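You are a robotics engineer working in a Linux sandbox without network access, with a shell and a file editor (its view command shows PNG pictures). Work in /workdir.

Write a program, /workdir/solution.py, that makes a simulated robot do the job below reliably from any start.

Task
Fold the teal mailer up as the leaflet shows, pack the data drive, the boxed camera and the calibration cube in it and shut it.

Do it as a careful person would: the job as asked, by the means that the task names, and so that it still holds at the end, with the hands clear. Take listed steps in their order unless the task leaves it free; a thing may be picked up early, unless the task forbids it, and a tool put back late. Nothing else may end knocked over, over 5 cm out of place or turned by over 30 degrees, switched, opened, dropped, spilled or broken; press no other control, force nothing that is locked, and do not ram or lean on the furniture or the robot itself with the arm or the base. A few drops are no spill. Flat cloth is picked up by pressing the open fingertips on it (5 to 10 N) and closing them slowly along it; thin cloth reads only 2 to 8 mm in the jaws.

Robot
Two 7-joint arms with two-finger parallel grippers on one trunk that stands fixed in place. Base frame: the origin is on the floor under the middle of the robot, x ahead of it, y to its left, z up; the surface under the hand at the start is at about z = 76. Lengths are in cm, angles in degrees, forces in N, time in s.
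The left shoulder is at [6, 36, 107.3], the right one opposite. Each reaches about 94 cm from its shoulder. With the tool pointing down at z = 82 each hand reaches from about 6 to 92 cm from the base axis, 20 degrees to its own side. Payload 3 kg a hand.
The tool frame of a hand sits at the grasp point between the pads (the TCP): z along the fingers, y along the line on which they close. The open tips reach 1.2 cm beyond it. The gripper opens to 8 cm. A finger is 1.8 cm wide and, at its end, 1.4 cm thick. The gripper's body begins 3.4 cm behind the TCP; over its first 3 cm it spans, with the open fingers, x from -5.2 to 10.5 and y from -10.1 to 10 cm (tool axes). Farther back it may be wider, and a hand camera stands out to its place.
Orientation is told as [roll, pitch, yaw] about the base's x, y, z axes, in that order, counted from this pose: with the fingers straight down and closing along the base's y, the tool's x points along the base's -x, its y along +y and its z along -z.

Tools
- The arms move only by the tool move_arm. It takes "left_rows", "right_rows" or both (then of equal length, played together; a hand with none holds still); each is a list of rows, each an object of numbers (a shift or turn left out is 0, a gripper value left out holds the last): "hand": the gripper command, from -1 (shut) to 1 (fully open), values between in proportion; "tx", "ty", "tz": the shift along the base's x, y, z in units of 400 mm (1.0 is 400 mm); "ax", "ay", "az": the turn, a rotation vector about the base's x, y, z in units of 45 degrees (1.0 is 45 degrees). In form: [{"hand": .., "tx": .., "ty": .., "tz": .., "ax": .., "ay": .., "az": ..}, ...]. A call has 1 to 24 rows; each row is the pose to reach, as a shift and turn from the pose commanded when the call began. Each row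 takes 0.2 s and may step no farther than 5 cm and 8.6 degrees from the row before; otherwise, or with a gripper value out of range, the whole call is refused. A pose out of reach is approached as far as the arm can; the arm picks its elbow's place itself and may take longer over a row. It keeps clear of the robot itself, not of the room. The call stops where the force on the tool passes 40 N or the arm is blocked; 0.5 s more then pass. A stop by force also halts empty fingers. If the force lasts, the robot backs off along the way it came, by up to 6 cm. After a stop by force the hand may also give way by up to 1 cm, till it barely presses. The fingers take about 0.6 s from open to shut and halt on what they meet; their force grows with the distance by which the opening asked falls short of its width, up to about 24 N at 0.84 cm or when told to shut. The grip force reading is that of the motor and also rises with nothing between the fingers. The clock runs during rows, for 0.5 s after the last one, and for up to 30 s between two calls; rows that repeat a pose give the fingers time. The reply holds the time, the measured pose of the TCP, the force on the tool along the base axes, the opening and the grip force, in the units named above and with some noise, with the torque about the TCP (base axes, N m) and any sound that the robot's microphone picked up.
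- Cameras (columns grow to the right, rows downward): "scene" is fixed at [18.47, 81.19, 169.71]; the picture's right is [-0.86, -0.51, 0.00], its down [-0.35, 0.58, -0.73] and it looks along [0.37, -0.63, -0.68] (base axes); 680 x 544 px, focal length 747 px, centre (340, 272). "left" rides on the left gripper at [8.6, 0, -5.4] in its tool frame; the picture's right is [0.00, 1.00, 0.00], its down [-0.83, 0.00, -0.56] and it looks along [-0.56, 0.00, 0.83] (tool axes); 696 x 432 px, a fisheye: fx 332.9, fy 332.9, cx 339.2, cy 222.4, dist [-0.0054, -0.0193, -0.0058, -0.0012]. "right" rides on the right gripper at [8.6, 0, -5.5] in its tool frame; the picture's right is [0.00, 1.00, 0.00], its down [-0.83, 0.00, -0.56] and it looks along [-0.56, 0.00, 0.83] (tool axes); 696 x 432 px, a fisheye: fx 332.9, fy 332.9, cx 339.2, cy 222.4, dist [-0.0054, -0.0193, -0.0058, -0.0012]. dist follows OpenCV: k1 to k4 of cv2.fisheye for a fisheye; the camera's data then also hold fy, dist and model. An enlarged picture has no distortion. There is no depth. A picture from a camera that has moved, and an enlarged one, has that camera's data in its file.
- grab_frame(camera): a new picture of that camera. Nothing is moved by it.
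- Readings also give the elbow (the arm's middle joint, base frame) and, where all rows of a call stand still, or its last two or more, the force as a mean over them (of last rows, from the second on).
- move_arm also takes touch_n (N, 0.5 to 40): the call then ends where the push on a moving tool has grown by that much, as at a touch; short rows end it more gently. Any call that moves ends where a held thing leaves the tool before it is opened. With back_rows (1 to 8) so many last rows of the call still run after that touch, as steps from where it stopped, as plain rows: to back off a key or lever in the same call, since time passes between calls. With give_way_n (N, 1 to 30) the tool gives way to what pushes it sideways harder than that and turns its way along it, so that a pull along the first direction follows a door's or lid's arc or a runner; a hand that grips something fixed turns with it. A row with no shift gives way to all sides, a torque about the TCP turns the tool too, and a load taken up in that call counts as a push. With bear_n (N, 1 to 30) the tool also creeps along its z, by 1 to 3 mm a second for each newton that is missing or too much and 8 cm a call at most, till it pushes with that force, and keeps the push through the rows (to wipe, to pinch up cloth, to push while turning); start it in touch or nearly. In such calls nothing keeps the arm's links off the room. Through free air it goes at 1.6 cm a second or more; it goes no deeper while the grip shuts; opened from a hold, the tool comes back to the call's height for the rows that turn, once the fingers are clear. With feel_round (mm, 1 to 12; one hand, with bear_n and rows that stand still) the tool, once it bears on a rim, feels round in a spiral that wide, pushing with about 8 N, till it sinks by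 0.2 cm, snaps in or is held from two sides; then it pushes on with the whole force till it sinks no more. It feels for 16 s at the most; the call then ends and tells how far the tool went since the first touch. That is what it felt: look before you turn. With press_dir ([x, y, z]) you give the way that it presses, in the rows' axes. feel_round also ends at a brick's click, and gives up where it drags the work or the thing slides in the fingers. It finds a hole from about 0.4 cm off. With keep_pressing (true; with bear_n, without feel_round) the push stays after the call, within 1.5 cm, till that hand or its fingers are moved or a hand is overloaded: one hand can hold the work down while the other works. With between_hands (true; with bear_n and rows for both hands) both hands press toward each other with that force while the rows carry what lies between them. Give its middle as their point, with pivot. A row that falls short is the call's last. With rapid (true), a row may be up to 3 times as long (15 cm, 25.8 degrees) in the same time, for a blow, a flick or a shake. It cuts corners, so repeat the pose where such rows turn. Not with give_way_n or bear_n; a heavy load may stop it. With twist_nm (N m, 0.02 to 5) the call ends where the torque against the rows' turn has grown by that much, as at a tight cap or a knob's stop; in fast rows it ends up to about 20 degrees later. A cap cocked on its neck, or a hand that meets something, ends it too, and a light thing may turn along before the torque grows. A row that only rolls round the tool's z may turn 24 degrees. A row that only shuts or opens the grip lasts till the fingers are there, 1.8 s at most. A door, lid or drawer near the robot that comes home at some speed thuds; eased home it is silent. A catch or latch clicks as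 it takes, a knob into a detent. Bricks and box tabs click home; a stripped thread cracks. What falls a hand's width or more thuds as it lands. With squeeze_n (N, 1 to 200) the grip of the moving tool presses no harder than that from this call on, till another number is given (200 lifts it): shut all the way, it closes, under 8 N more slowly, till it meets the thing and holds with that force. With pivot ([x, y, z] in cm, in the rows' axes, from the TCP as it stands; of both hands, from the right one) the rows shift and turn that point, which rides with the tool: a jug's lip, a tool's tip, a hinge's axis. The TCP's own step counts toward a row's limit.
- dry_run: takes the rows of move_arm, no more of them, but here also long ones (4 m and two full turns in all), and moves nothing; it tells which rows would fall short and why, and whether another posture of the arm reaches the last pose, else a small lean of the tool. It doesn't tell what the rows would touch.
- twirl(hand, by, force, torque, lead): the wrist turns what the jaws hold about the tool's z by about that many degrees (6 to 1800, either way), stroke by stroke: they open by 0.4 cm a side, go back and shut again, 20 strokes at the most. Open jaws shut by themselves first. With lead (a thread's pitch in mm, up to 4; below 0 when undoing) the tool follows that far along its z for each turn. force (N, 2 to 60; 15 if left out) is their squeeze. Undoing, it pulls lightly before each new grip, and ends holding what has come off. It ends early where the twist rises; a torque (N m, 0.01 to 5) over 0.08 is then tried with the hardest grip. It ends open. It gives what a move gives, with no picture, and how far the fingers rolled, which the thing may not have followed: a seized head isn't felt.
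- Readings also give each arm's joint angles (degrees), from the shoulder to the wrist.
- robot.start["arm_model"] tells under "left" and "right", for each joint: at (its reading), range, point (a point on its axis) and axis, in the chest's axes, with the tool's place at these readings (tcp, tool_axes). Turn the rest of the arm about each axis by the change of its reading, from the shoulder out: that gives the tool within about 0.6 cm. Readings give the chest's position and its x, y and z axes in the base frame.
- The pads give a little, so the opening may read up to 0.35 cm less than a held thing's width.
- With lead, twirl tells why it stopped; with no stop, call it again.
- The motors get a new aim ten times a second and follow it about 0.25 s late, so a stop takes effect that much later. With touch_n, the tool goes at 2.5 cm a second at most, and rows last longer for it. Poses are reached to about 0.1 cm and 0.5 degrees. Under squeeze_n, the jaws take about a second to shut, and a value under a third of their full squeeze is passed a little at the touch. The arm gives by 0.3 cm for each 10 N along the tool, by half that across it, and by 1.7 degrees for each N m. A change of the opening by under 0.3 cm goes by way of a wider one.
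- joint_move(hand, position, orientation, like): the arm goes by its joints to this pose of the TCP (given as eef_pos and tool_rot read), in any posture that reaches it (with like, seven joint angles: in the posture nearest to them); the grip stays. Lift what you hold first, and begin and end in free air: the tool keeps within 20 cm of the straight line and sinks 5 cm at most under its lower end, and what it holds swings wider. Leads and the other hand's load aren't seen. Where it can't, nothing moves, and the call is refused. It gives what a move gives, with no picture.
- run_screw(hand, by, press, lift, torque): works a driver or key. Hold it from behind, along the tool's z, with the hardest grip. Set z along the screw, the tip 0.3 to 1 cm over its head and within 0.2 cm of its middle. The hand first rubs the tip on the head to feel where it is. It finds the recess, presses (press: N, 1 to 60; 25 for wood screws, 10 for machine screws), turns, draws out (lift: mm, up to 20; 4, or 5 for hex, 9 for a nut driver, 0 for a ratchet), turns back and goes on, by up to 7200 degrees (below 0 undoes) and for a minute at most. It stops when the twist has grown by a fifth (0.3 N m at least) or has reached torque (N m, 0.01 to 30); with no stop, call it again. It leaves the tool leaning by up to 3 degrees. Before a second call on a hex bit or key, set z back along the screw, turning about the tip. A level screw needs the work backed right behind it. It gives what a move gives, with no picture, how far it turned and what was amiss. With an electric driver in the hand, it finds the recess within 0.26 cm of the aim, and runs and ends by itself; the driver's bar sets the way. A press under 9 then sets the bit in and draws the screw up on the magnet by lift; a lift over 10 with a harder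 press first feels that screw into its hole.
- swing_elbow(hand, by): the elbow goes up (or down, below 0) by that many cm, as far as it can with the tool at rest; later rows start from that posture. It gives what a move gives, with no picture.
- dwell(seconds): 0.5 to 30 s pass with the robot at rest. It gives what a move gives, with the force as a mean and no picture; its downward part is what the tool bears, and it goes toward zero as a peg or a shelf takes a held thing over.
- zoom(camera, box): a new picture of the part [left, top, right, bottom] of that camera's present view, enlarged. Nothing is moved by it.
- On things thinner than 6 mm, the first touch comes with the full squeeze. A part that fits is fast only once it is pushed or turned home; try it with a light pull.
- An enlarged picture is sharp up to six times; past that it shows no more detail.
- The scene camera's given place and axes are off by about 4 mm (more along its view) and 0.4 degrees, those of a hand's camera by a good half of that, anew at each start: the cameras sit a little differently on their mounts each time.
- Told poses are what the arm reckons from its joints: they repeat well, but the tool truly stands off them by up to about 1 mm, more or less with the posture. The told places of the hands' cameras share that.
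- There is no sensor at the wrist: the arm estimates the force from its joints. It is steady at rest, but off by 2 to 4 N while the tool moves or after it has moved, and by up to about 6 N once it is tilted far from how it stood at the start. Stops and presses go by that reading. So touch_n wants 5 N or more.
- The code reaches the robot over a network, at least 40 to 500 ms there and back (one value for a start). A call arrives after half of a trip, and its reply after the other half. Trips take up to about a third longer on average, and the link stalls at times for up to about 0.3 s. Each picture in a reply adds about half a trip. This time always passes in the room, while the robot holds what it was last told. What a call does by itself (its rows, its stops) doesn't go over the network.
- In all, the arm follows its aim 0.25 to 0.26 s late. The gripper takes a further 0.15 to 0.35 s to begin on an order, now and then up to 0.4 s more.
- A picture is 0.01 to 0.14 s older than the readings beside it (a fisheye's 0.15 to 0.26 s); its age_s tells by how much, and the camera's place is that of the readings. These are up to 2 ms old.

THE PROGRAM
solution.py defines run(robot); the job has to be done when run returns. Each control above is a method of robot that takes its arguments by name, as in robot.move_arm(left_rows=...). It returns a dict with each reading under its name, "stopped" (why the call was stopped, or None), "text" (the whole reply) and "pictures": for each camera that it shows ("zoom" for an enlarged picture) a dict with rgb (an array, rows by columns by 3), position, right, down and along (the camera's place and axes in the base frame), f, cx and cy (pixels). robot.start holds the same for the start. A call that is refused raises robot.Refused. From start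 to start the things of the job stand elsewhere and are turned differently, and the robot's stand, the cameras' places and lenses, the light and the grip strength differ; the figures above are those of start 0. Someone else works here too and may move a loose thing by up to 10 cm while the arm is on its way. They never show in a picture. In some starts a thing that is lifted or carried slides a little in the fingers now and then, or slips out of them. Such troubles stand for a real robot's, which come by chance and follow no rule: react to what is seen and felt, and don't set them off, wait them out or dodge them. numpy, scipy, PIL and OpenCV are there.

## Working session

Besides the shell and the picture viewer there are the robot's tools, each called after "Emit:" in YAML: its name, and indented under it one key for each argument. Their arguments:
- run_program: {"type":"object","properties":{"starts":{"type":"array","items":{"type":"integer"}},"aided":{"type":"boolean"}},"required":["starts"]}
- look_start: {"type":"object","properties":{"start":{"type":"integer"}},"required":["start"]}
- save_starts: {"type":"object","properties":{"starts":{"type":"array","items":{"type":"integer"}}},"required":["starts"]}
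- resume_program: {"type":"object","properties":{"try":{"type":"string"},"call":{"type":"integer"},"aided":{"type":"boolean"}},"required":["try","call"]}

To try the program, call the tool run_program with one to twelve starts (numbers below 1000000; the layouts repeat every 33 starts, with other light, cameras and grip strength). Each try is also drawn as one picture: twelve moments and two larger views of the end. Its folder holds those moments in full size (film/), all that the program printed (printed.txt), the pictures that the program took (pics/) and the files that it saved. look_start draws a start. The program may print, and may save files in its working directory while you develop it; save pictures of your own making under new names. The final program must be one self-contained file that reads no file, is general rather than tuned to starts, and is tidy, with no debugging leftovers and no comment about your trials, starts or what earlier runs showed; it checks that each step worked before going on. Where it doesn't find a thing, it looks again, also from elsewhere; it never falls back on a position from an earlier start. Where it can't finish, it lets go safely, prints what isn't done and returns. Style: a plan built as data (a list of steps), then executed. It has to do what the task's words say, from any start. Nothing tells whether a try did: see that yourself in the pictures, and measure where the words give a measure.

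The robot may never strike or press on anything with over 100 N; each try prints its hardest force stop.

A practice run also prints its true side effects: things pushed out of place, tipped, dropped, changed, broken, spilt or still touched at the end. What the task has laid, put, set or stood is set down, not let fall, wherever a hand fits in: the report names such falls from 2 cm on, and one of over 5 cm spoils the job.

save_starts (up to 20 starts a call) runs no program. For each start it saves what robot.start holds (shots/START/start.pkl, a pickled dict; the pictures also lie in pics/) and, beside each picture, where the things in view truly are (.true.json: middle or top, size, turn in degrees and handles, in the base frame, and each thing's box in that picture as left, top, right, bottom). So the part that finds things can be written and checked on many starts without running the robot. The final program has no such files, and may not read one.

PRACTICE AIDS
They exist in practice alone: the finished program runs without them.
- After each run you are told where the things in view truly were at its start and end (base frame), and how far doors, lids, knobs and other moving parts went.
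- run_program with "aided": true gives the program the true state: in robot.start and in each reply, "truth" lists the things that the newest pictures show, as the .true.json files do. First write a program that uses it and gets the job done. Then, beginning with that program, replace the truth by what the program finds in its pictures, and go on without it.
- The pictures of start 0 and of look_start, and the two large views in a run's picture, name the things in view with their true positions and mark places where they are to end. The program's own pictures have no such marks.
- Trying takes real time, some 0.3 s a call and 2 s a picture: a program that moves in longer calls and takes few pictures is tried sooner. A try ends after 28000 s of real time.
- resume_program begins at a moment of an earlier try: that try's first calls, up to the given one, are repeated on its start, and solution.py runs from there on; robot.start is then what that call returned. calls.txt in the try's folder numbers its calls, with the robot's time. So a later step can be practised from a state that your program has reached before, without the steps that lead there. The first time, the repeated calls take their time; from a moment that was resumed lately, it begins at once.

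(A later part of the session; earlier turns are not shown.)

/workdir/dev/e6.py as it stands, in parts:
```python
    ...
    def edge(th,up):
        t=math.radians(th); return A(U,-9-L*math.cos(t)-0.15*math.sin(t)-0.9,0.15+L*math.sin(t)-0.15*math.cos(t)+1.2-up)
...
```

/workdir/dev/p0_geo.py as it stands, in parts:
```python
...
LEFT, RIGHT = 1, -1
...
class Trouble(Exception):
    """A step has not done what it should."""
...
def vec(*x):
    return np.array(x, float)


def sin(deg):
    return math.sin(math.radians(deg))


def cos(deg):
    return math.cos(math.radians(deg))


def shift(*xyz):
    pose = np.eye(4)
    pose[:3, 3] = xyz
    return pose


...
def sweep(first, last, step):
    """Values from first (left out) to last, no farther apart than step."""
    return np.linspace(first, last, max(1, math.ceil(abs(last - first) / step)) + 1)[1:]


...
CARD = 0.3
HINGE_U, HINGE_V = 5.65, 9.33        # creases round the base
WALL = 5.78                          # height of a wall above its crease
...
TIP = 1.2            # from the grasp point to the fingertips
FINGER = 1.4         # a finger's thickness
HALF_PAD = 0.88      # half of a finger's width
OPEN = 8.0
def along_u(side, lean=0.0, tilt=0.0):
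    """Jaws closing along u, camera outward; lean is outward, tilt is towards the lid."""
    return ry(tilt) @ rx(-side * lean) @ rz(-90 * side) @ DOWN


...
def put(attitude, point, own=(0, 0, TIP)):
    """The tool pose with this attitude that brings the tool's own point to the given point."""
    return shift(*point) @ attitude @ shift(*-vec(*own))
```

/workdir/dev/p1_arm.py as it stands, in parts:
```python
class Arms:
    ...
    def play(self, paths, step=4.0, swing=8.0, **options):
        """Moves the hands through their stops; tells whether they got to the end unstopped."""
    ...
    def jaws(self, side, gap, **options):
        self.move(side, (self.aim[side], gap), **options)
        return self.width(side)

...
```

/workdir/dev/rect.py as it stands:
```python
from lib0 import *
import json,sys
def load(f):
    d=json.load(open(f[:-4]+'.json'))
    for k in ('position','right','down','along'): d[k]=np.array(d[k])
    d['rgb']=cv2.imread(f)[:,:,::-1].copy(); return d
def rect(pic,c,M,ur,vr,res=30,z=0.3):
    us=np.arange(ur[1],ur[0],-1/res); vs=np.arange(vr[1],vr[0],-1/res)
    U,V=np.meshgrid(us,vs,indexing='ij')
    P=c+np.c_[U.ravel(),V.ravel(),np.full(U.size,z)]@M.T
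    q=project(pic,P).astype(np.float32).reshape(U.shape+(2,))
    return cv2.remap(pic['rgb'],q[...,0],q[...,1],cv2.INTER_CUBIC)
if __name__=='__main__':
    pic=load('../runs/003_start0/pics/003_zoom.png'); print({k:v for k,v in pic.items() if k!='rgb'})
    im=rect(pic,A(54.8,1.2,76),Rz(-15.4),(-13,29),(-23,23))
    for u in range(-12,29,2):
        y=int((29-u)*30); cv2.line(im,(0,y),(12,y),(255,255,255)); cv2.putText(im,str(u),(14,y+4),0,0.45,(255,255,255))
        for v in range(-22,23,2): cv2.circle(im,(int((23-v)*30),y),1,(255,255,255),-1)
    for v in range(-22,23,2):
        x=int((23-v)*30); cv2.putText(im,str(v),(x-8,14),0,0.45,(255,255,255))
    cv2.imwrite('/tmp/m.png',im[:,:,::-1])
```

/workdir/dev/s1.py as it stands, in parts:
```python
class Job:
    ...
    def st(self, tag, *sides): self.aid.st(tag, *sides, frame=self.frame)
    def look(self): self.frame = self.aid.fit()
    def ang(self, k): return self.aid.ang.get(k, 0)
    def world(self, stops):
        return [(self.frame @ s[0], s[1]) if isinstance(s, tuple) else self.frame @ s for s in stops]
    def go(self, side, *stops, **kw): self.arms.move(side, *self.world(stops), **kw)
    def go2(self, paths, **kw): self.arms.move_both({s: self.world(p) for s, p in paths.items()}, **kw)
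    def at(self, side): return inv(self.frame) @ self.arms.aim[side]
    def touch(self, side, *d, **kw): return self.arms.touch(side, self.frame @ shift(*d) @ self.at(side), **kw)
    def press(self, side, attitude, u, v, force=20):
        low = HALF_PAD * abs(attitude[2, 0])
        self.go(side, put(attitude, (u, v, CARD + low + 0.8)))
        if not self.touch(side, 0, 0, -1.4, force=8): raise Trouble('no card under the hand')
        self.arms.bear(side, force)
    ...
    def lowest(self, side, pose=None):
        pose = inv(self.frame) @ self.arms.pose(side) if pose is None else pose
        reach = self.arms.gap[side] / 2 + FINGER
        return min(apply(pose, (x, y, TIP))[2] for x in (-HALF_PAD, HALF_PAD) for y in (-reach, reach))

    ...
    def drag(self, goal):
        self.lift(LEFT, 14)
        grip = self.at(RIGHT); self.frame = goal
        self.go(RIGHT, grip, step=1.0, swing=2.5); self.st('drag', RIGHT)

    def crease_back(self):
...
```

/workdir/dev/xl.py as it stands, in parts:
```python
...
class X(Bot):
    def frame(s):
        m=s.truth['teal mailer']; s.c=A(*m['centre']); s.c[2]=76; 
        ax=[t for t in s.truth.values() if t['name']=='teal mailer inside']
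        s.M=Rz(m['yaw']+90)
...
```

```bash
cd /workdir/dev; cat b.sh; cat p0_geo.py; cat p1_arm.py
```

```text
#!/bin/bash
cd /workdir/dev; cat p0_geo.py p1_arm.py aid.py "$@" > ../solution.py; python -m py_compile ../solution.py
import math

import cv2
import numpy as np
from scipy import ndimage, optimize
from scipy.spatial.transform import Rotation

LEFT, RIGHT = 1, -1
NAME = {LEFT: "left", RIGHT: "right"}


class Trouble(Exception):
    """A step has not done what it should."""


# ---------------------------------------------------------------- geometry

def vec(*x):
    return np.array(x, float)


def sin(deg):
    return math.sin(math.radians(deg))


def cos(deg):
    return math.cos(math.radians(deg))


def shift(*xyz):
    pose = np.eye(4)
    pose[:3, 3] = xyz
    return pose


def turn(axis, deg, about=(0, 0, 0)):
    pose = np.eye(4)
    pose[:3, :3] = Rotation.from_rotvec(np.multiply(axis, deg), degrees=True).as_matrix()
    pose[:3, 3] = about - pose[:3, :3] @ about
    return pose


def rx(deg):
    return turn((1, 0, 0), deg)


def ry(deg):
    return turn((0, 1, 0), deg)


def rz(deg):
    return turn((0, 0, 1), deg)


def apply(pose, points):
    return np.asarray(points, float) @ pose[:3, :3].T + pose[:3, 3]


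def inv(pose):
    return np.linalg.inv(pose)


def rotvec(a, b):
    """The turn that takes pose a to pose b, in degrees about the base's axes."""
    return Rotation.from_matrix(b[:3, :3] @ a[:3, :3].T).as_rotvec(degrees=True)


def heading(pose):
    return math.degrees(math.atan2(pose[1, 0], pose[0, 0]))


def wrap(deg, period=360):
    return (deg + period / 2) % period - period / 2


def sweep(first, last, step):
    """Values from first (left out) to last, no farther apart than step."""
    return np.linspace(first, last, max(1, math.ceil(abs(last - first) / step)) + 1)[1:]


# ---------------------------------------------------------------- the mailer
# Mailer axes: origin on the table under the middle of the base, u towards the
# lid, v to the left, w up.  Outlines are those of the flat blank, in cm.

CARD = 0.3
HINGE_U, HINGE_V = 5.65, 9.33        # creases round the base
WALL = 5.78                          # height of a wall above its crease
EAR_V, WING_V = 8.99, 8.16           # creases of the ears and the wings
LID_U, TUCK_U = 11.46, 22.4          # creases of the lid and the tuck
TOP_V, INNER_V, END_V = 15.13, 15.8, 21.4


def mirrored(half):
    return half + [(u, -v) for u, v in reversed(half)]


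def make_panels():
    """name -> (parent, a point on the crease, the crease's axis, outline)"""
    notch = [(-11.43 + 1.05 * cos(a), 1.05 * sin(a)) for a in (15, 50, 90)]
    panels = {
        "base": (None, (0, 0), (0, 0, 0), mirrored([(-HINGE_U, HINGE_V), (HINGE_U, HINGE_V)])),
        "front": ("base", (-HINGE_U, 0), (0, 1, 0), mirrored(notch + [(-11.43, EAR_V), (-HINGE_U, EAR_V)])),
        "back": ("base", (HINGE_U, 0), (0, -1, 0), mirrored([(HINGE_U, EAR_V), (LID_U, EAR_V)])),
        "lid": ("back", (LID_U, 0), (0, -1, 0), mirrored([(LID_U, WING_V), (TUCK_U, WING_V)])),
        "tuck": ("lid", (TUCK_U, 0), (0, -1, 0),
                 mirrored([(TUCK_U, 7.7), (25.5, 7.7), (26.5, 7.43), (27.23, 6.7), (27.5, 5.7)])),
    }
    ear = [(11.2, EAR_V), (11.05, 11.7), (9.6, 14.2), (6.3, 14.2), (5.95, 13.8), (5.95, EAR_V)]
    wing = [(21.6, WING_V), (20.0, 13.07), (16.4, 13.07), (14.2, 11.8), (12.7, 10.2), (11.8, 8.6), (11.8, WING_V)]
    for s in (LEFT, RIGHT):
        for name, parent, v, outline in (
                ("front ear", "front", EAR_V, [(-u, v) for u, v in ear]),
                ("back ear", "back", EAR_V, ear),
                ("wing", "lid", WING_V, wing),
                ("outer", "base", HINGE_V, [(-5.77, HINGE_V), (-5.77, TOP_V), (5.77, TOP_V), (5.77, HINGE_V)]),
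                ("top", ("outer", s), TOP_V, [(-5.4, TOP_V), (-5.4, INNER_V), (5.4, INNER_V), (5.4, TOP_V)]),
                ("inner", ("top", s), INNER_V, [(-5.4, INNER_V), (-5.07, END_V), (5.07, END_V), (5.4, INNER_V)])):
            panels[name, s] = (parent, (0, s * v), (s, 0, 0), [(a, s * b) for a, b in outline])
    return panels


PANELS = make_panels()


def unfold(angles):
    """For each panel, the pose that carries it from the flat blank to its place at these crease angles."""
    poses = {}
    for name, (parent, point, axis, _) in PANELS.items():
        own = turn(axis, angles.get(name, 0.0), vec(*point, CARD / 2))
        poses[name] = own if parent is None else poses[parent] @ own
    return poses


# ---------------------------------------------------------------- the hands

DOWN = np.diag([-1.0, 1.0, -1.0, 1.0])
TIP = 1.2            # from the grasp point to the fingertips
FINGER = 1.4         # a finger's thickness
HALF_PAD = 0.88      # half of a finger's width
OPEN = 8.0


def along_u(side, lean=0.0, tilt=0.0):
    """Jaws closing along u, camera outward; lean is outward, tilt is towards the lid."""
    return ry(tilt) @ rx(-side * lean) @ rz(-90 * side) @ DOWN


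def along_v(side, lean=0.0, tilt=0.0, yaw=0.0):
    """Jaws closing along v, camera towards the robot unless turned by yaw."""
    return ry(tilt) @ rx(-side * lean) @ rz(yaw) @ DOWN


def put(attitude, point, own=(0, 0, TIP)):
    """The tool pose with this attitude that brings the tool's own point to the given point."""
    return shift(*point) @ attitude @ shift(*-vec(*own))


class Arms:
    """Both arms: turns poses into rows and keeps track of what was last commanded."""

    def __init__(self, robot):
        self.robot = robot
        self.reading = robot.start
        self.aim = {side: self.pose(side) for side in NAME}
        self.gap = {side: min(OPEN, self.width(side)) for side in NAME}

    def pose(self, side):
        roll, pitch, yaw = self.reading[NAME[side] + "_tool_rot"]
        return shift(*self.reading[NAME[side] + "_eef_pos"]) @ rz(yaw) @ ry(pitch) @ rx(roll) @ DOWN

    def force(self, side):
        return vec(*self.reading[NAME[side] + "_contact_force"])

    def width(self, side):
        return self.reading[NAME[side] + "_grip_width"]

    def note(self, reply):
        self.reading = reply
        return reply

    def track(self, side, stops, step, swing):
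        """Rows (pose, opening) through the stops; a stop is a pose or a pair of pose and opening."""
        pose, gap, rows = self.aim[side], self.gap[side], []
        for stop in stops:
            goal, goal_gap = stop if isinstance(stop, tuple) else (stop, gap)
            move, spin = goal[:3, 3] - pose[:3, 3], rotvec(pose, goal)
            count = max(1, math.ceil(max(np.linalg.norm(move) / step, np.linalg.norm(spin) / swing) - 1e-6))
            for k in np.arange(1, count + 1) / count:
                rows.append((shift(*(k * move)) @ turn(spin, k, pose[:3, 3]) @ pose, goal_gap))
            pose, gap = goal, goal_gap
        return rows

    def play(self, paths, step=4.0, swing=8.0, **options):
        """Moves the hands through their stops; tells whether they got to the end unstopped."""
        tracks = {side: self.track(side, stops, step, swing) for side, stops in paths.items()}
        length = max(map(len, tracks.values()))
        for rows in tracks.values():
            rows += rows[-1:] * (length - len(rows))
        for first in range(0, length, 24):
            call = {}
            for side, rows in tracks.items():
                start, call[NAME[side] + "_rows"] = self.aim[side], []
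                for pose, gap in rows[first:first + 24]:
                    values = (*(pose[:3, 3] - start[:3, 3]) / 40, *rotvec(start, pose) / 45, gap / 4 - 1)
                    call[NAME[side] + "_rows"].append(
                        dict(zip(("tx", "ty", "tz", "ax", "ay", "az", "hand"), map(float, values))))
                    self.aim[side], self.gap[side] = pose, gap
            reply = self.note(self.robot.move_arm(**call, **options))
            short = any(np.linalg.norm((self.pose(side) - self.aim[side])[:3, 3])
                        > 0.8 + 0.04 * np.linalg.norm(self.force(side)) for side in paths)
            if reply["stopped"] or short or "bear_n" in options:
                for side in paths:
                    self.aim[side] = self.pose(side)
                if reply["stopped"] or "bear_n" not in options:
                    return False
        return True

    def move(self, side, *stops, **options):
        self.move_both({side: stops}, **options)

    def move_both(self, paths, **options):
        if not self.play(paths, **options):
            raise Trouble("an arm did not get where it was sent: " + (self.reading["stopped"] or self.reading["text"][-400:]))

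    def touch(self, side, goal, force=6.0, step=0.3):
        """Goes towards the goal till the hand meets something; tells whether it did."""
        self.play({side: [goal]}, step=step, touch_n=force)
        return bool(self.reading["stopped"])

    def bear(self, side, force, **options):
        """Presses down and keeps doing so."""
        self.play({side: [self.aim[side]] * 3}, bear_n=force, keep_pressing=True, press_dir=[0, 0, -1], **options)

    def jaws(self, side, gap, **options):
        self.move(side, (self.aim[side], gap), **options)
        return self.width(side)

    def wait(self, seconds):
        self.note(self.robot.dwell(seconds=seconds))
```

```bash
cd /workdir/dev; cat aid.py; cat s1.py; cat t1.py; cat view.py
```

```text
import pickle
np.set_printoptions(precision=2, suppress=True, linewidth=170)
TN = {'front': 'front wall', 'back': 'back wall', 'lid': 'lid', 'tuck': 'tuck'}
for _s in (1, -1):
    for _k, _n in (('front ear', 'front ear'), ('back ear', 'back ear'), ('wing', 'lid wing'), ('outer', 'outer wall'), ('top', 'wall top'), ('inner', 'inner wall')):
        TN[_k, _s] = NAME[_s] + ' ' + _n
SHORT = {k: (k[0].upper() if isinstance(k, str) else 'LR'[k[1] < 0] + ''.join(w[0] for w in k[0].split())) for k in TN}
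SHORT['lid'] = 'Lid'
PIV = {'front ear': -8.62, 'back ear': 8.62, 'wing': 16.78}
class Aid:
    """dev only: truth bookkeeping"""
    def __init__(s, arms):
        s.arms = arms; s.T = {}; s.ang = {}; s.snaps = []; s.frame = None; s.seen = []; s.maxf = 0
        old = arms.note
        def note(r):
            s.take(r)
            if r.get('stopped') and 'as was asked' not in r['stopped']: print('STOP', r['stopped'][:160])
            return old(r)
        arms.note = note; s.take(arms.robot.start)
    def take(s, r):
        if 'truth' not in r: return
        s.seen = {t['name']: t for t in r['truth']}; s.T.update(s.seen)
        for k, n in TN.items():
            for t in r['truth']:
                if t['name'] == 'teal mailer ' + n or (k == 'tuck' and 'tuck' in t['name']): s.ang[k] = t.get('now', 0); s.seen[k] = t
    def fit(s):
        m = s.T['teal mailer']; P = unfold(s.ang); a = []; b = []
        for k, (par, pt, ax, _) in PANELS.items():
            if k in s.seen and (par == 'base' or abs(s.ang.get(par, 0)) < 0.3 and abs(P[par][2, 2] - 1) < 1e-4):
                a.append((PIV.get(k[0], pt[0]), pt[1])); b.append(s.seen[k]['pivot'][:2])
        yaw = m['yaw'] + 90; c = vec(*m['centre'][:2])
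        if 'front' in s.seen or 'back' in s.seen or len(a) >= 2:
            if len(a) >= 2:
                a = np.array(a); b = np.array(b); da = a - a.mean(0); db = b - b.mean(0)
                yaw = math.degrees(math.atan2((da[:, 0] * db[:, 1] - da[:, 1] * db[:, 0]).sum(), (da * db).sum()))
            c = np.mean(b, 0) - rz(yaw)[:2, :2] @ np.mean(a, 0)
        s.frame = shift(*c, 76.0) @ rz(yaw)
        return s.frame
    def st(s, tag, *sides, frame=None):
        F = s.fit(); G = F if frame is None else frame; out = tag
        for h in sides:
            out += f" {'LR'[h<0]}{apply(inv(G), s.arms.pose(h)[:3,3])} F{(G[:3,:3].T@s.arms.force(h)).round(0)} g{s.arms.width(h):.1f}"
        out += ' | ' + ' '.join(f"{SHORT[k]}{'=' if k in s.seen else '?'}{v:.0f}" for k, v in s.ang.items() if abs(v) > 0.9)
        if frame is not None:
            d = inv(frame) @ F; out += f" | d{d[0,3]:.2f},{d[1,3]:.2f},{heading(d):.1f}"
        t = s.T['teal mailer']['tilt']
        if t: out += f' tilt{t}'
        snd = [l for l in s.arms.reading['text'].split('\n') if 'sound' in l.lower() or 'click' in l.lower()]
        print(out, *snd)
        s.snaps.append((tag, F, dict(s.ang), {h: (s.arms.pose(h), s.arms.width(h)) for h in NAME}, {k: v for k, v in s.T.items() if 'foot_top_z' in v}))
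        pickle.dump(s.snaps, open('snaps.pkl', 'wb'))


class Job:
    def __init__(self, robot):
        self.arms = Arms(robot); self.aid = Aid(self.arms); self.frame = self.aid.fit()
    def st(self, tag, *sides): self.aid.st(tag, *sides, frame=self.frame)
    def look(self): self.frame = self.aid.fit()
    def ang(self, k): return self.aid.ang.get(k, 0)
    def world(self, stops):
        return [(self.frame @ s[0], s[1]) if isinstance(s, tuple) else self.frame @ s for s in stops]
    def go(self, side, *stops, **kw): self.arms.move(side, *self.world(stops), **kw)
    def go2(self, paths, **kw): self.arms.move_both({s: self.world(p) for s, p in paths.items()}, **kw)
    def at(self, side): return inv(self.frame) @ self.arms.aim[side]
    def touch(self, side, *d, **kw): return self.arms.touch(side, self.frame @ shift(*d) @ self.at(side), **kw)
    def press(self, side, attitude, u, v, force=20):
        low = HALF_PAD * abs(attitude[2, 0])
        self.go(side, put(attitude, (u, v, CARD + low + 0.8)))
        if not self.touch(side, 0, 0, -1.4, force=8): raise Trouble('no card under the hand')
        self.arms.bear(side, force)
    def lift(self, side, dz=4.0):
        self.arms.aim[side] = self.arms.pose(side)
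        self.arms.play({side: [shift(0, 0, min(dz, 2)) @ self.arms.aim[side]]}, step=1)
        self.arms.aim[side] = self.arms.pose(side)
        if dz > 2: self.arms.move(side, shift(0, 0, dz - 2) @ self.arms.aim[side])

    def lowest(self, side, pose=None):
        pose = inv(self.frame) @ self.arms.pose(side) if pose is None else pose
        reach = self.arms.gap[side] / 2 + FINGER
        return min(apply(pose, (x, y, TIP))[2] for x in (-HALF_PAD, HALF_PAD) for y in (-reach, reach))

    def catch_edge(self, side, att, pad, edge, inward, inset, force):
        """Sets the pad against the cut edge of a flat flap with a light push; returns the pad's point."""
        spot = lambda d, w: put(att, edge + d * inward + vec(0, 0, w), pad)
        self.go(side, spot(inset, 6), spot(inset, 0.75))
        if not self.touch(side, 0, 0, -1.0, force=6, step=0.12): raise Trouble('no card')
        floor = self.lowest(side) - CARD
        w = floor + 0.09 - self.lowest(side, spot(0, 0))
        self.go(side, spot(inset, 1.2), spot(-0.6, 1.2), spot(-0.6, w + 0.3), step=2)
        d, base = -0.45, None
        while d < 1.5:
            self.go(side, *[spot(d, w)] * 3)
            push = -inward @ self.frame[:3, :3].T @ self.arms.force(side)
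            base = push if base is None else base
            gap = self.lowest(side) - floor
            self.info = f'd{d:.2f} push {push:.1f} gap {gap:.3f}'
            if push - base > force - 3:
                return edge + (d + (force - push + base) / 16) * inward + vec(0, 0, w)
            w += 0.3 * (0.09 - gap)
            d += 0.2
        raise Trouble('missed the edge')

    def raise_front(self):
        v, s = -3.0, RIGHT
        att = along_v(s); pad = (-HALF_PAD, 0, TIP); hold = along_v(-s, 0, 15, 180)
        self.go2({s: [(put(att, (-10, v - 12, 16), pad), 0.0)], -s: [(put(along_u(-s), (4, 10, 18)), OPEN), put(hold, (3.5, 0, 10))]})
        self.press(-s, hold, 3.5, -1, 22); self.st('hold', -s)
        u, _, w = self.catch_edge(s, att, pad, vec(-11.43, v, 0), vec(1, 0, 0), 4.2, 13); self.st('edge ' + self.info, s)
        arc = lambda a, r=WALL: put(att, (u + WALL - r * cos(a) - 0.25 * sin(a), v, w + (r - 0.22) * sin(a)), pad)
        self.go(s, arc(0), *[arc(a) for a in sweep(0, 12, 3)]); self.st('f12', s, -s)
        self.go(s, *[arc(a) for a in sweep(12, 30, 3)]); self.st('f30', s)
        if self.ang('front') < 10: raise Trouble('not lifted')
        self.go(s, *[arc(a) for a in sweep(30, 66, 4)]); self.st('f66', s)
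        self.go(s, *[arc(a) for a in sweep(66, 96, 4)]); self.st('f96', s)
        if self.ang('front') < 60: raise Trouble('not lifted')
        self.go(s, *[arc(a) for a in sweep(96, 60, 6)], arc(60, 7.5), step=1); self.st('rel', s)
        self.lift(-s, 8); v = -6.0; att = along_u(s); hold = along_u(-s, 20)
        self.go(s, put(along_v(s), (-10, -14, 12)))
        self.go2({s: [(put(att, (-8, -10, 12)), OPEN)], -s: [put(along_v(-s, 0, 0, 180), (6, 10, 14)), put(hold, (5.6, 8, 10))]})
        self.look(); self.press(-s, hold, 5.6, 5, 15); self.st('hold', -s)
        def outside(a, gap=OPEN):
            return put(att, (-HINGE_U - WALL * cos(a) - 0.15, v, WALL * sin(a) - 1.9), (0, -s * gap / 2, TIP))
        self.go(s, shift(0, 0, 6) @ outside(35), outside(35), step=2)
        self.go(s, *[outside(a) for a in sweep(35, 90, 5)]); self.st('f90', s)
        self.go(s, *[(outside(90, g), g) for g in sweep(OPEN, 1.0, 0.5)], (outside(90, 0.3), 0.0))
        self.arms.jaws(s, 0); self.st('pinch', s)

    def drag(self, goal):
        self.lift(LEFT, 14)
        grip = self.at(RIGHT); self.frame = goal
        self.go(RIGHT, grip, step=1.0, swing=2.5); self.st('drag', RIGHT)

    def crease_back(self):
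        s = RIGHT
        grip = self.at(s)
        hold = along_v(-s, 10, 15, 180)
        self.go(-s, (put(along_u(-s, 15), (10, 12, 14)), 0.0), put(hold, (10, 10, 14)), put(hold, (7.8, 7, 6)))
        self.press(-s, hold, 7.8, 7, 20); self.st('hold2', -s)
        def tipped(b):
            hinge = vec(-HINGE_U, 0, CARD / 2); now = apply(turn((0, 1, 0), b, vec(HINGE_U, 0, CARD / 2)), hinge)
            return shift(*(now - hinge)) @ turn((0, 1, 0), 0.3 * b, hinge) @ grip
        for a, b in ((0, 15), (15, 40), (40, 72)):
            self.go(s, *[tipped(x) for x in sweep(a, b, 3)]); self.st(f'b{b}', s, -s)
        self.arms.wait(4)
        self.go(s, *[tipped(x) for x in sweep(72, 38, 4)]); self.st('b38', s)
        self.lift(-s, 2); self.go(-s, put(hold, (12, 16, 16)), put(along_u(-s, 10), (8, 22, 22)))
        self.go(s, *[tipped(x) for x in sweep(38, 0, 4)]); self.st('b0', s)
def run(robot):
    j = Job(robot)
    j.raise_front(); j.drag(shift(53, 7, 76)); j.crease_back()
import sys,pickle
from p0_geo import *
def box(x,y,z): return np.array([(a,b,c) for a in x for b in y for c in z],float)
def hand_parts(w):
    P=[]
    for s in (1,-1):
        g=w/2
        P.append(box((-.88,.88),(s*g,s*(g+1.4)),(-.9,1.2)))
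        P.append(np.vstack([box((-.9,.9),(s*(g+.2),s*(g+1.4)),(-.9,)),box((-1.,1.),(s*(g+1.3),s*(g+2.6)),(-2.3,))]))
        P.append(box((-1.05,1.05),(s*(g+1.3),s*(g+2.6)),(-2.3,-3.4)))
    P.append(np.vstack([box((-1.8,1.8),(-10.1,10.1),(-3.4,)),box((-2.6,2.6),(-10.2,10.2),(-8,-11))]))
    P.append(box((-5.2,-2),(-1.7,1.7),(-4.3,-7.9)))
    P.append(box((8,11),(-1.5,1.5),(-4.7,-8)))
    P.append(np.vstack([box((8.5,9.5),(-.6,.6),(-7,)),box((3,4),(-.6,.6),(-12,))]))
    P.append(box((-3,3),(-8.8,0),(-11,-15)))
    P.append(np.array([(4.4*cos(a),4.4*sin(a),z) for a in range(0,360,30) for z in (-11,-27)]))
    return P
from scipy.spatial import ConvexHull
def render(faces,eye,at,size=(440,380),span=44):
    f=at-eye; f/=np.linalg.norm(f); r=np.cross(f,(0,0,1)) if abs(f[2])<.999 else vec(0,-1,0); r/=np.linalg.norm(r); d=np.cross(f,r); k=size[0]/span
    img=np.full((size[1],size[0],3),235,np.uint8); Z=np.full(img.shape[:2],1e9); ID=np.zeros(img.shape[:2],np.int32); Y,X=np.mgrid[:size[1],:size[0]]
    for i,(P,col,n,gid) in enumerate(faces):
        Q=np.c_[(P-at)@r*k+size[0]/2,(P-at)@d*k+size[1]/2,(P-at)@f]
        nn=vec(n@r/k,n@d/k,n@f)
        if abs(nn[2])<1e-3: continue
        m=np.zeros(img.shape[:2],np.uint8); cv2.fillPoly(m,[(Q[:,:2]*16).astype(np.int32)],1,shift=4); m=m>0
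        z=np.clip(Q[0,2]-(nn[0]*(X[m]-Q[0,0])+nn[1]*(Y[m]-Q[0,1]))/nn[2],Q[:,2].min(),Q[:,2].max()); ok=z<Z[m]; idx=(Y[m][ok],X[m][ok])
        Z[idx]=z[ok]; img[idx]=np.array(col)*(0.55+0.45*abs(n@vec(.35,.5,.79))); ID[idx]=gid
    e=(ID!=np.roll(ID,1,0))|(ID!=np.roll(ID,1,1)); img[e]=20
    return img
def solid(P,col,gid):
    h=ConvexHull(P); return [(P[s],col,e[:3],gid) for s,e in zip(h.simplices,h.equations)]
def scene(F,ang,hands,things):
    faces=[(np.array([(-40,-40,0),(-40,40,0),(40,40,0),(40,-40,0.)]),(230,200,150),vec(0,0,1),0)]; g=1
    for k,T in unfold(ang).items():
        o=np.array(PANELS[k][3]); g+=1
        for z in (0,CARD): faces.append((apply(T,np.c_[o,np.full(len(o),z+0.001)]),(40,170,170) if z else (30,120,130),T[:3,2],g))
        for a,b in zip(o,np.roll(o,1,0)):
            n=vec(a[1]-b[1],b[0]-a[0],0); faces.append((apply(T,[(*a,0),(*b,0),(*b,CARD),(*a,CARD)]),(20,60,60),T[:3,:3]@n/np.linalg.norm(n),g))
    for h,(T,w) in hands.items():
        for P in hand_parts(w): g+=1; faces+=solid(apply(inv(F)@T,P),(240,170,170) if h>0 else (170,170,250),g)
    for k,t in things.items():
        if k in('data drive','boxed camera','calibration cube','post tray'):
            s=np.array(t['size'])/2; c=list(t['centre'])
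            if k=='post tray': s[2]=.2; c[2]=76.2
            g+=1; faces+=solid(apply(inv(F)@shift(*c)@rz(t['yaw']),box((-s[0],s[0]),(-s[1],s[1]),(-s[2],s[2]))),{'d':(250,130,30),'b':(40,60,140),'c':(90,90,90),'p':(170,170,170)}[k[0]],g)
    return faces
if __name__=='__main__':
    S=pickle.load(open(sys.argv[1]+'/snaps.pkl','rb')); views=sys.argv[2]; tags=sys.argv[3:]
    E={'l':vec(0,1,0.02),'r':vec(0,-1,.02),'f':vec(-1,0,.02),'t':vec(0,0,1),'p':vec(-1,.55,.6),'q':vec(-1,-.55,.6)}
    ims=[]
    for tag,F,ang,hands,things in S:
        if tags and tag not in tags: continue
        fc=scene(F,ang,hands,things)
        for v in views:
            at=vec(2,0,10); im=render(fc,at+100*E[v],at); cv2.putText(im,tag,(4,16),0,.55,(200,0,0),2); ims.append(im)
    while len(ims)%3: ims.append(ims[0]*0)
    cv2.imwrite('/tmp/m.png',np.vstack([np.hstack(ims[i:i+3]) for i in range(0,len(ims),3)])[:,:,::-1])
```

View /workdir/start0/pics/000_scene.png

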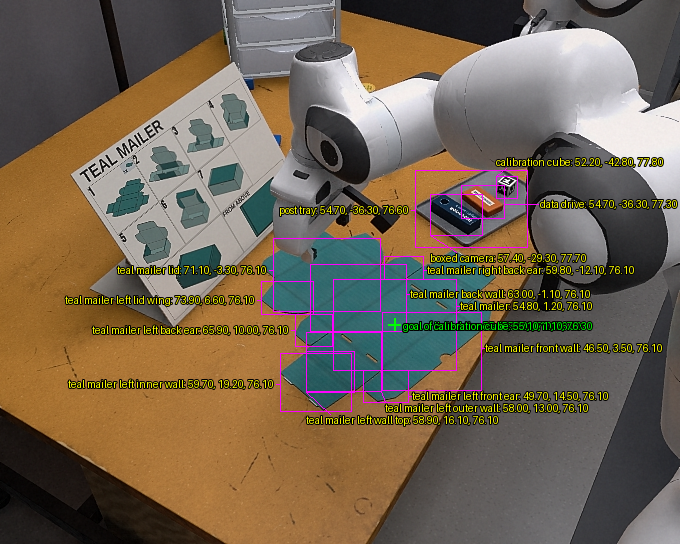

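```bash
cd /workdir; ls runs/030_start0; cat runs/030_start0/printed.txt | tail -20; cat runs/030_start0/calls.txt | cut -c1-200; ls runs/030_start0/film; cat dev/lay.py | head -50; ls /tmp/*.png
```

```text
calls.txt
film
film.png
pics
printed.txt
snaps.pkl
solution.py
  File "solution.py", line 391, in run
    j.raise_front(); j.drag(shift(53, 7, 76)); j.crease_back()
    ~~~~~~~~~~~~~^^
  File "solution.py", line 349, in raise_front
    u, _, w = self.catch_edge(s, att, pad, vec(-11.43, v, 0), vec(1, 0, 0), 4.2, 13); self.st('edge ' + self.info, s)
              ~~~~~~~~~~~~~~~^^^^^^^^^^^^^^^^^^^^^^^^^^^^^^^^^^^^^^^^^^^^^^^^^^^^^^^
  File "solution.py", line 326, in catch_edge
    self.go(side, spot(inset, 6), spot(inset, 0.75))
    ~~~~~~~^^^^^^^^^^^^^^^^^^^^^^^^^^^^^^^^^^^^^^^^^
  File "solution.py", line 303, in go
    def go(self, side, *stops, **kw): self.arms.move(side, *self.world(stops), **kw)
                                      ~~~~~~~~~~~~~~^^^^^^^^^^^^^^^^^^^^^^^^^^^^^^^^
  File "solution.py", line 219, in move
    self.move_both({side: stops}, **options)
    ~~~~~~~~~~~~~~^^^^^^^^^^^^^^^^^^^^^^^^^^
  File "solution.py", line 223, in move_both
    raise Trouble("an arm did not get where it was sent: " + (self.reading["stopped"] or self.reading["text"][-400:]))
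<run_path>.Trouble: an arm did not get where it was sent: stopped in row 2 (left hand): the force on the tool passed its limit at 40 N (the readings are from after the stop); the commanded pose is now the measured one
1 5.5 s move_arm
2 6.7 s move_arm
3 8.1 s move_arm
4 10.2 s move_arm
5 11.6 s move_arm
6 12.8 s move_arm
00_0s.png
01_0s.png
02_6s.png
03_6s.png
04_6s.png
05_6s.png
06_12s.png
07_12s.png
08_12s.png
09_12s.png
10_13s.png
11_13s.png
from rect import *
ims=[]
for n in range(20):
    pic=load(f'../shots/{n}/pics/000_scene.png')
    im=rect(pic,A(0,0,76),np.eye(3),(20,110),(-60,70),res=2.6,z=0).copy()
    T={}
    for cam in ('scene','left','right'):
        for t in json.load(open(f'../shots/{n}/pics/000_{cam}.true.json'))['things']: T[t['name']]=t
    px=lambda p:(int((70-p[1])*2.6),int((110-p[0])*2.6))
    for k in ('post tray','teal mailer'):
        if k not in T: continue
        t=T[k]; M=Rz(t['yaw'])[:2,:2]; P=[A(*t['centre'][:2])+M@A(a*t['size'][0]/2,b*t['size'][1]/2) for a,b in((1,1),(1,-1),(-1,-1),(-1,1))]
        cv2.polylines(im,[np.array([px(p) for p in P])],True,(255,255,255))
    cv2.line(im,px((20,0)),px((110,0)),(255,0,0)); cv2.line(im,px((50,-60)),px((50,70)),(255,0,0))
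    cv2.putText(im,str(n),(4,18),0,0.6,(255,255,0),2)
    ims.append(im)
cv2.imwrite('/tmp/m.png',np.vstack([np.hstack(ims[i:i+4]) for i in range(0,20,4)])[:,:,::-1])
/tmp/m.png
/tmp/sc0.png
/tmp/sc12.png
/tmp/sc18.png
/tmp/sc6.png
```

View /tmp/lay.png

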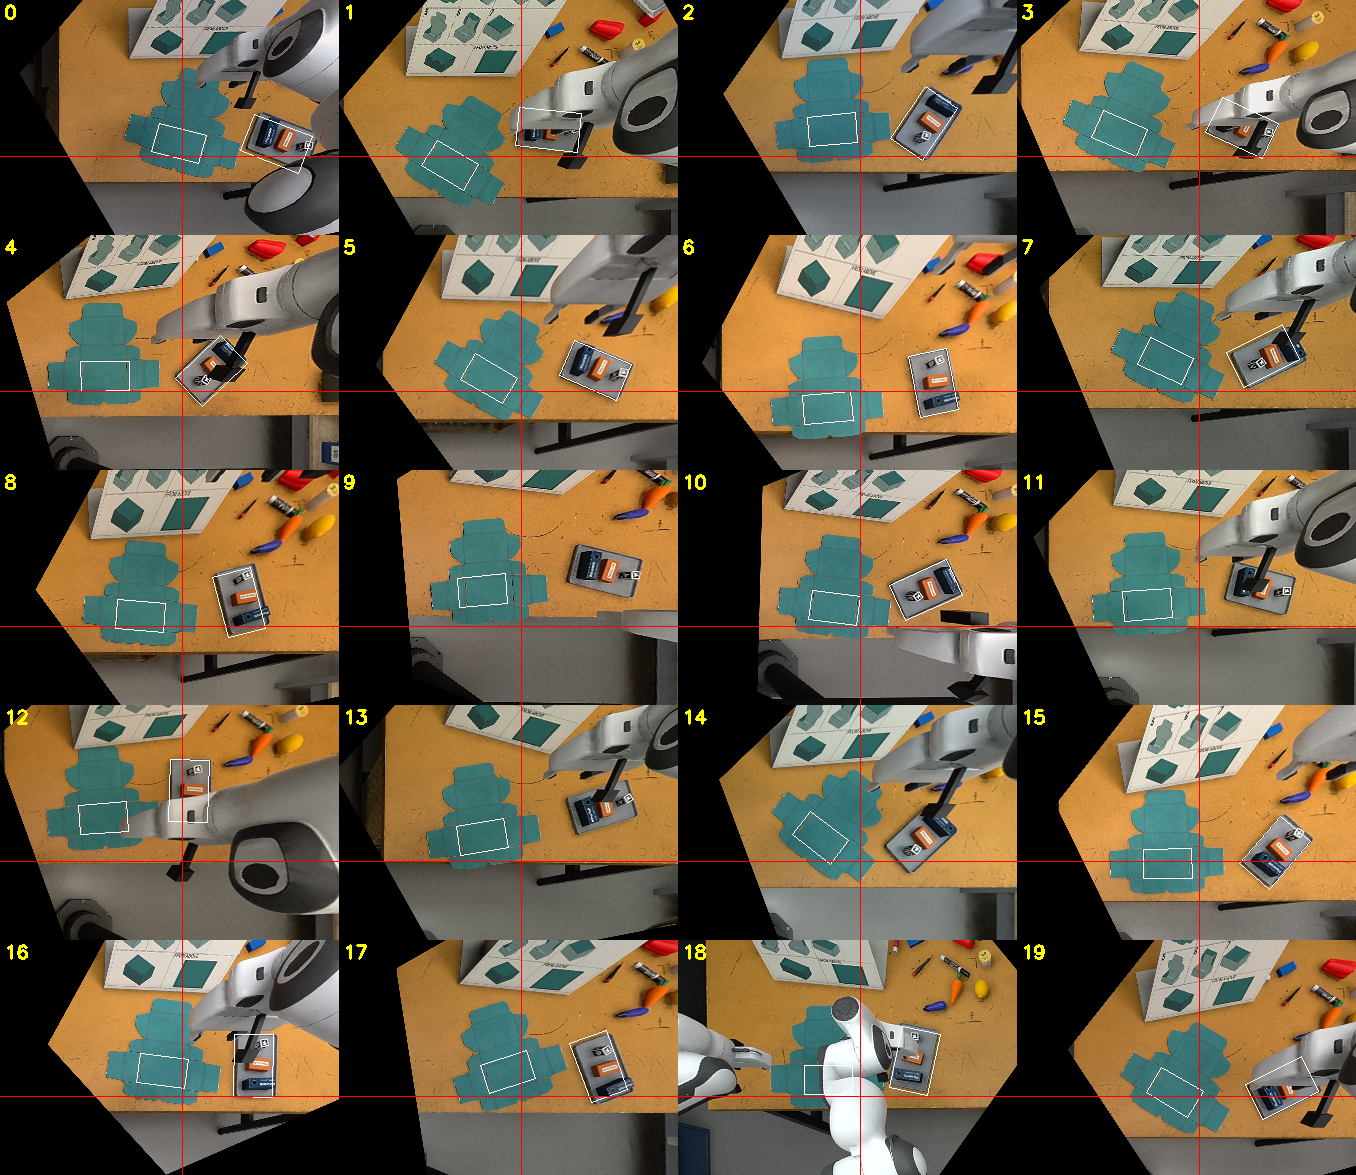

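View /workdir/runs/030_start0/film/11_13s.png

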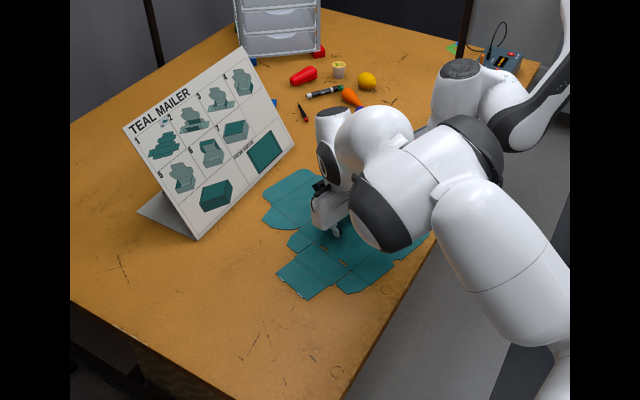

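```bash
cd /workdir/dev; cp s1.py s1_old.py; python - <<'E'
s=open('s1.py').read()
i=s.index('    def catch_edge'); j=s.index('    def drag')
new='''    def lift_flap(self, side, att, edge, inward, radius, force, last, inset=3.0, gap=0.0):
        """Lifts a flap that lies flat by friction on its cut edge."""
        s = side
        ys = (-gap / 2 - FINGER, gap / 2 + FINGER)
        corners = [vec(x, y, TIP) for x in (-HALF_PAD, HALF_PAD) for y in ys]
        own = lambda c: att[:3, :3] @ c
        lead = max(own(c) @ inward for c in corners); low = min(own(c)[2] for c in corners)
        spot = lambda d, w: shift(*(edge + (d - lead) * inward + vec(0, 0, w - low))) @ att
        self.go(s, (spot(inset, 6), gap), spot(inset, 0.8))
        if not self.touch(s, 0, 0, -1.0, force=6, step=0.15): raise Trouble('no card')
        floor = self.lowest(s) - CARD
        w = floor + 0.09
        self.go(s, spot(inset, 1.2), spot(-0.5, 1.2), spot(-0.5, w + 0.3), *[spot(-0.5, w)] * 3, step=2)
        self.st(f'low floor {floor:.2f} gap {self.lowest(s) - floor:.2f}', s)
        arc = lambda a, d=-0.5: spot(d + radius * (1 - cos(a)), w + radius * sin(a))
        self.arms.play({s: self.world([arc(0)] * 7)}, bear_n=force, press_dir=list(self.frame[:3, :3] @ inward))
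        self.st(f'bear gap {self.lowest(s) - floor:.2f}', s, -s)
        start = self.at(s)
        arc = lambda a, r=radius: shift(*((radius - r * cos(a)) * inward + vec(0, 0, r * sin(a)))) @ start
        self.arms.play({s: self.world([arc(a) for a in sweep(0, 21, 2.1)])}, bear_n=force, press_dir=list(self.frame[:3, :3] @ inward))
        self.st('a21', s, -s)
        start = shift(*((self.at(s) - arc(21))[:3, 3] @ inward * inward)) @ start
        self.go(s, *[arc(a, radius - 0.25 * sin(a - 21)) for a in sweep(21, 50, 4)]); self.st('a50', s)
        self.go(s, *[arc(a, radius - 0.25 * sin(a - 21)) for a in sweep(50, last, 4)]); self.st('last', s)
        return arc

    def raise_front(self):
        v, s = -3.5, RIGHT
        att = along_u(s, 15); hold = along_u(-s, 20)
        self.go2({s: [(put(att, (-10, v - 10, 16)), 0.0)], -s: [(put(hold, (5.6, 6, 12)), OPEN)]})
        self.press(-s, hold, 5.6, 2.5, 20); self.st('hold', -s)
        arc = self.lift_flap(s, att, vec(-11.43, v, 0), vec(1, 0, 0), WALL, 11, 85)
        self.go(s, *[arc(a) for a in sweep(85, 60, 6)], arc(60, 7.5), step=1); self.st('rel', s)
        if self.ang('front') < 25: raise Trouble('not lifted')
        v = -5.0
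        def outside(a, gap=OPEN):
            return put(att, (-HINGE_U - WALL * cos(a) - 0.15, v, WALL * sin(a) - 1.9), (0, -s * gap / 2, TIP))
        self.go(s, (put(att, (-12, v, 9)), OPEN))
        self.look()
        self.go(s, shift(0, 0, 6) @ outside(28), outside(28), step=2)
        self.go(s, *[outside(a) for a in sweep(28, 90, 5)]); self.st('f90', s)
        self.go(s, *[(outside(90, g), g) for g in sweep(OPEN, 1.0, 0.5)], (outside(90, 0.3), 0.0))
        self.arms.jaws(s, 0); self.st('pinch', s)

'''
open('s1.py','w').write(s[:i]+new+s[j:])
E
cat > t1.py <<'E'
def run(robot):
    j = Job(robot)
    try:
        j.raise_front(); j.drag(shift(53, 7, 76)); j.crease_back()
    except (Trouble, robot.Refused) as e: print('TROUBLE', str(e)[:300]); j.st('end', LEFT, RIGHT)
E
./b.sh s1.py t1.py
```

```text
(no output)
```

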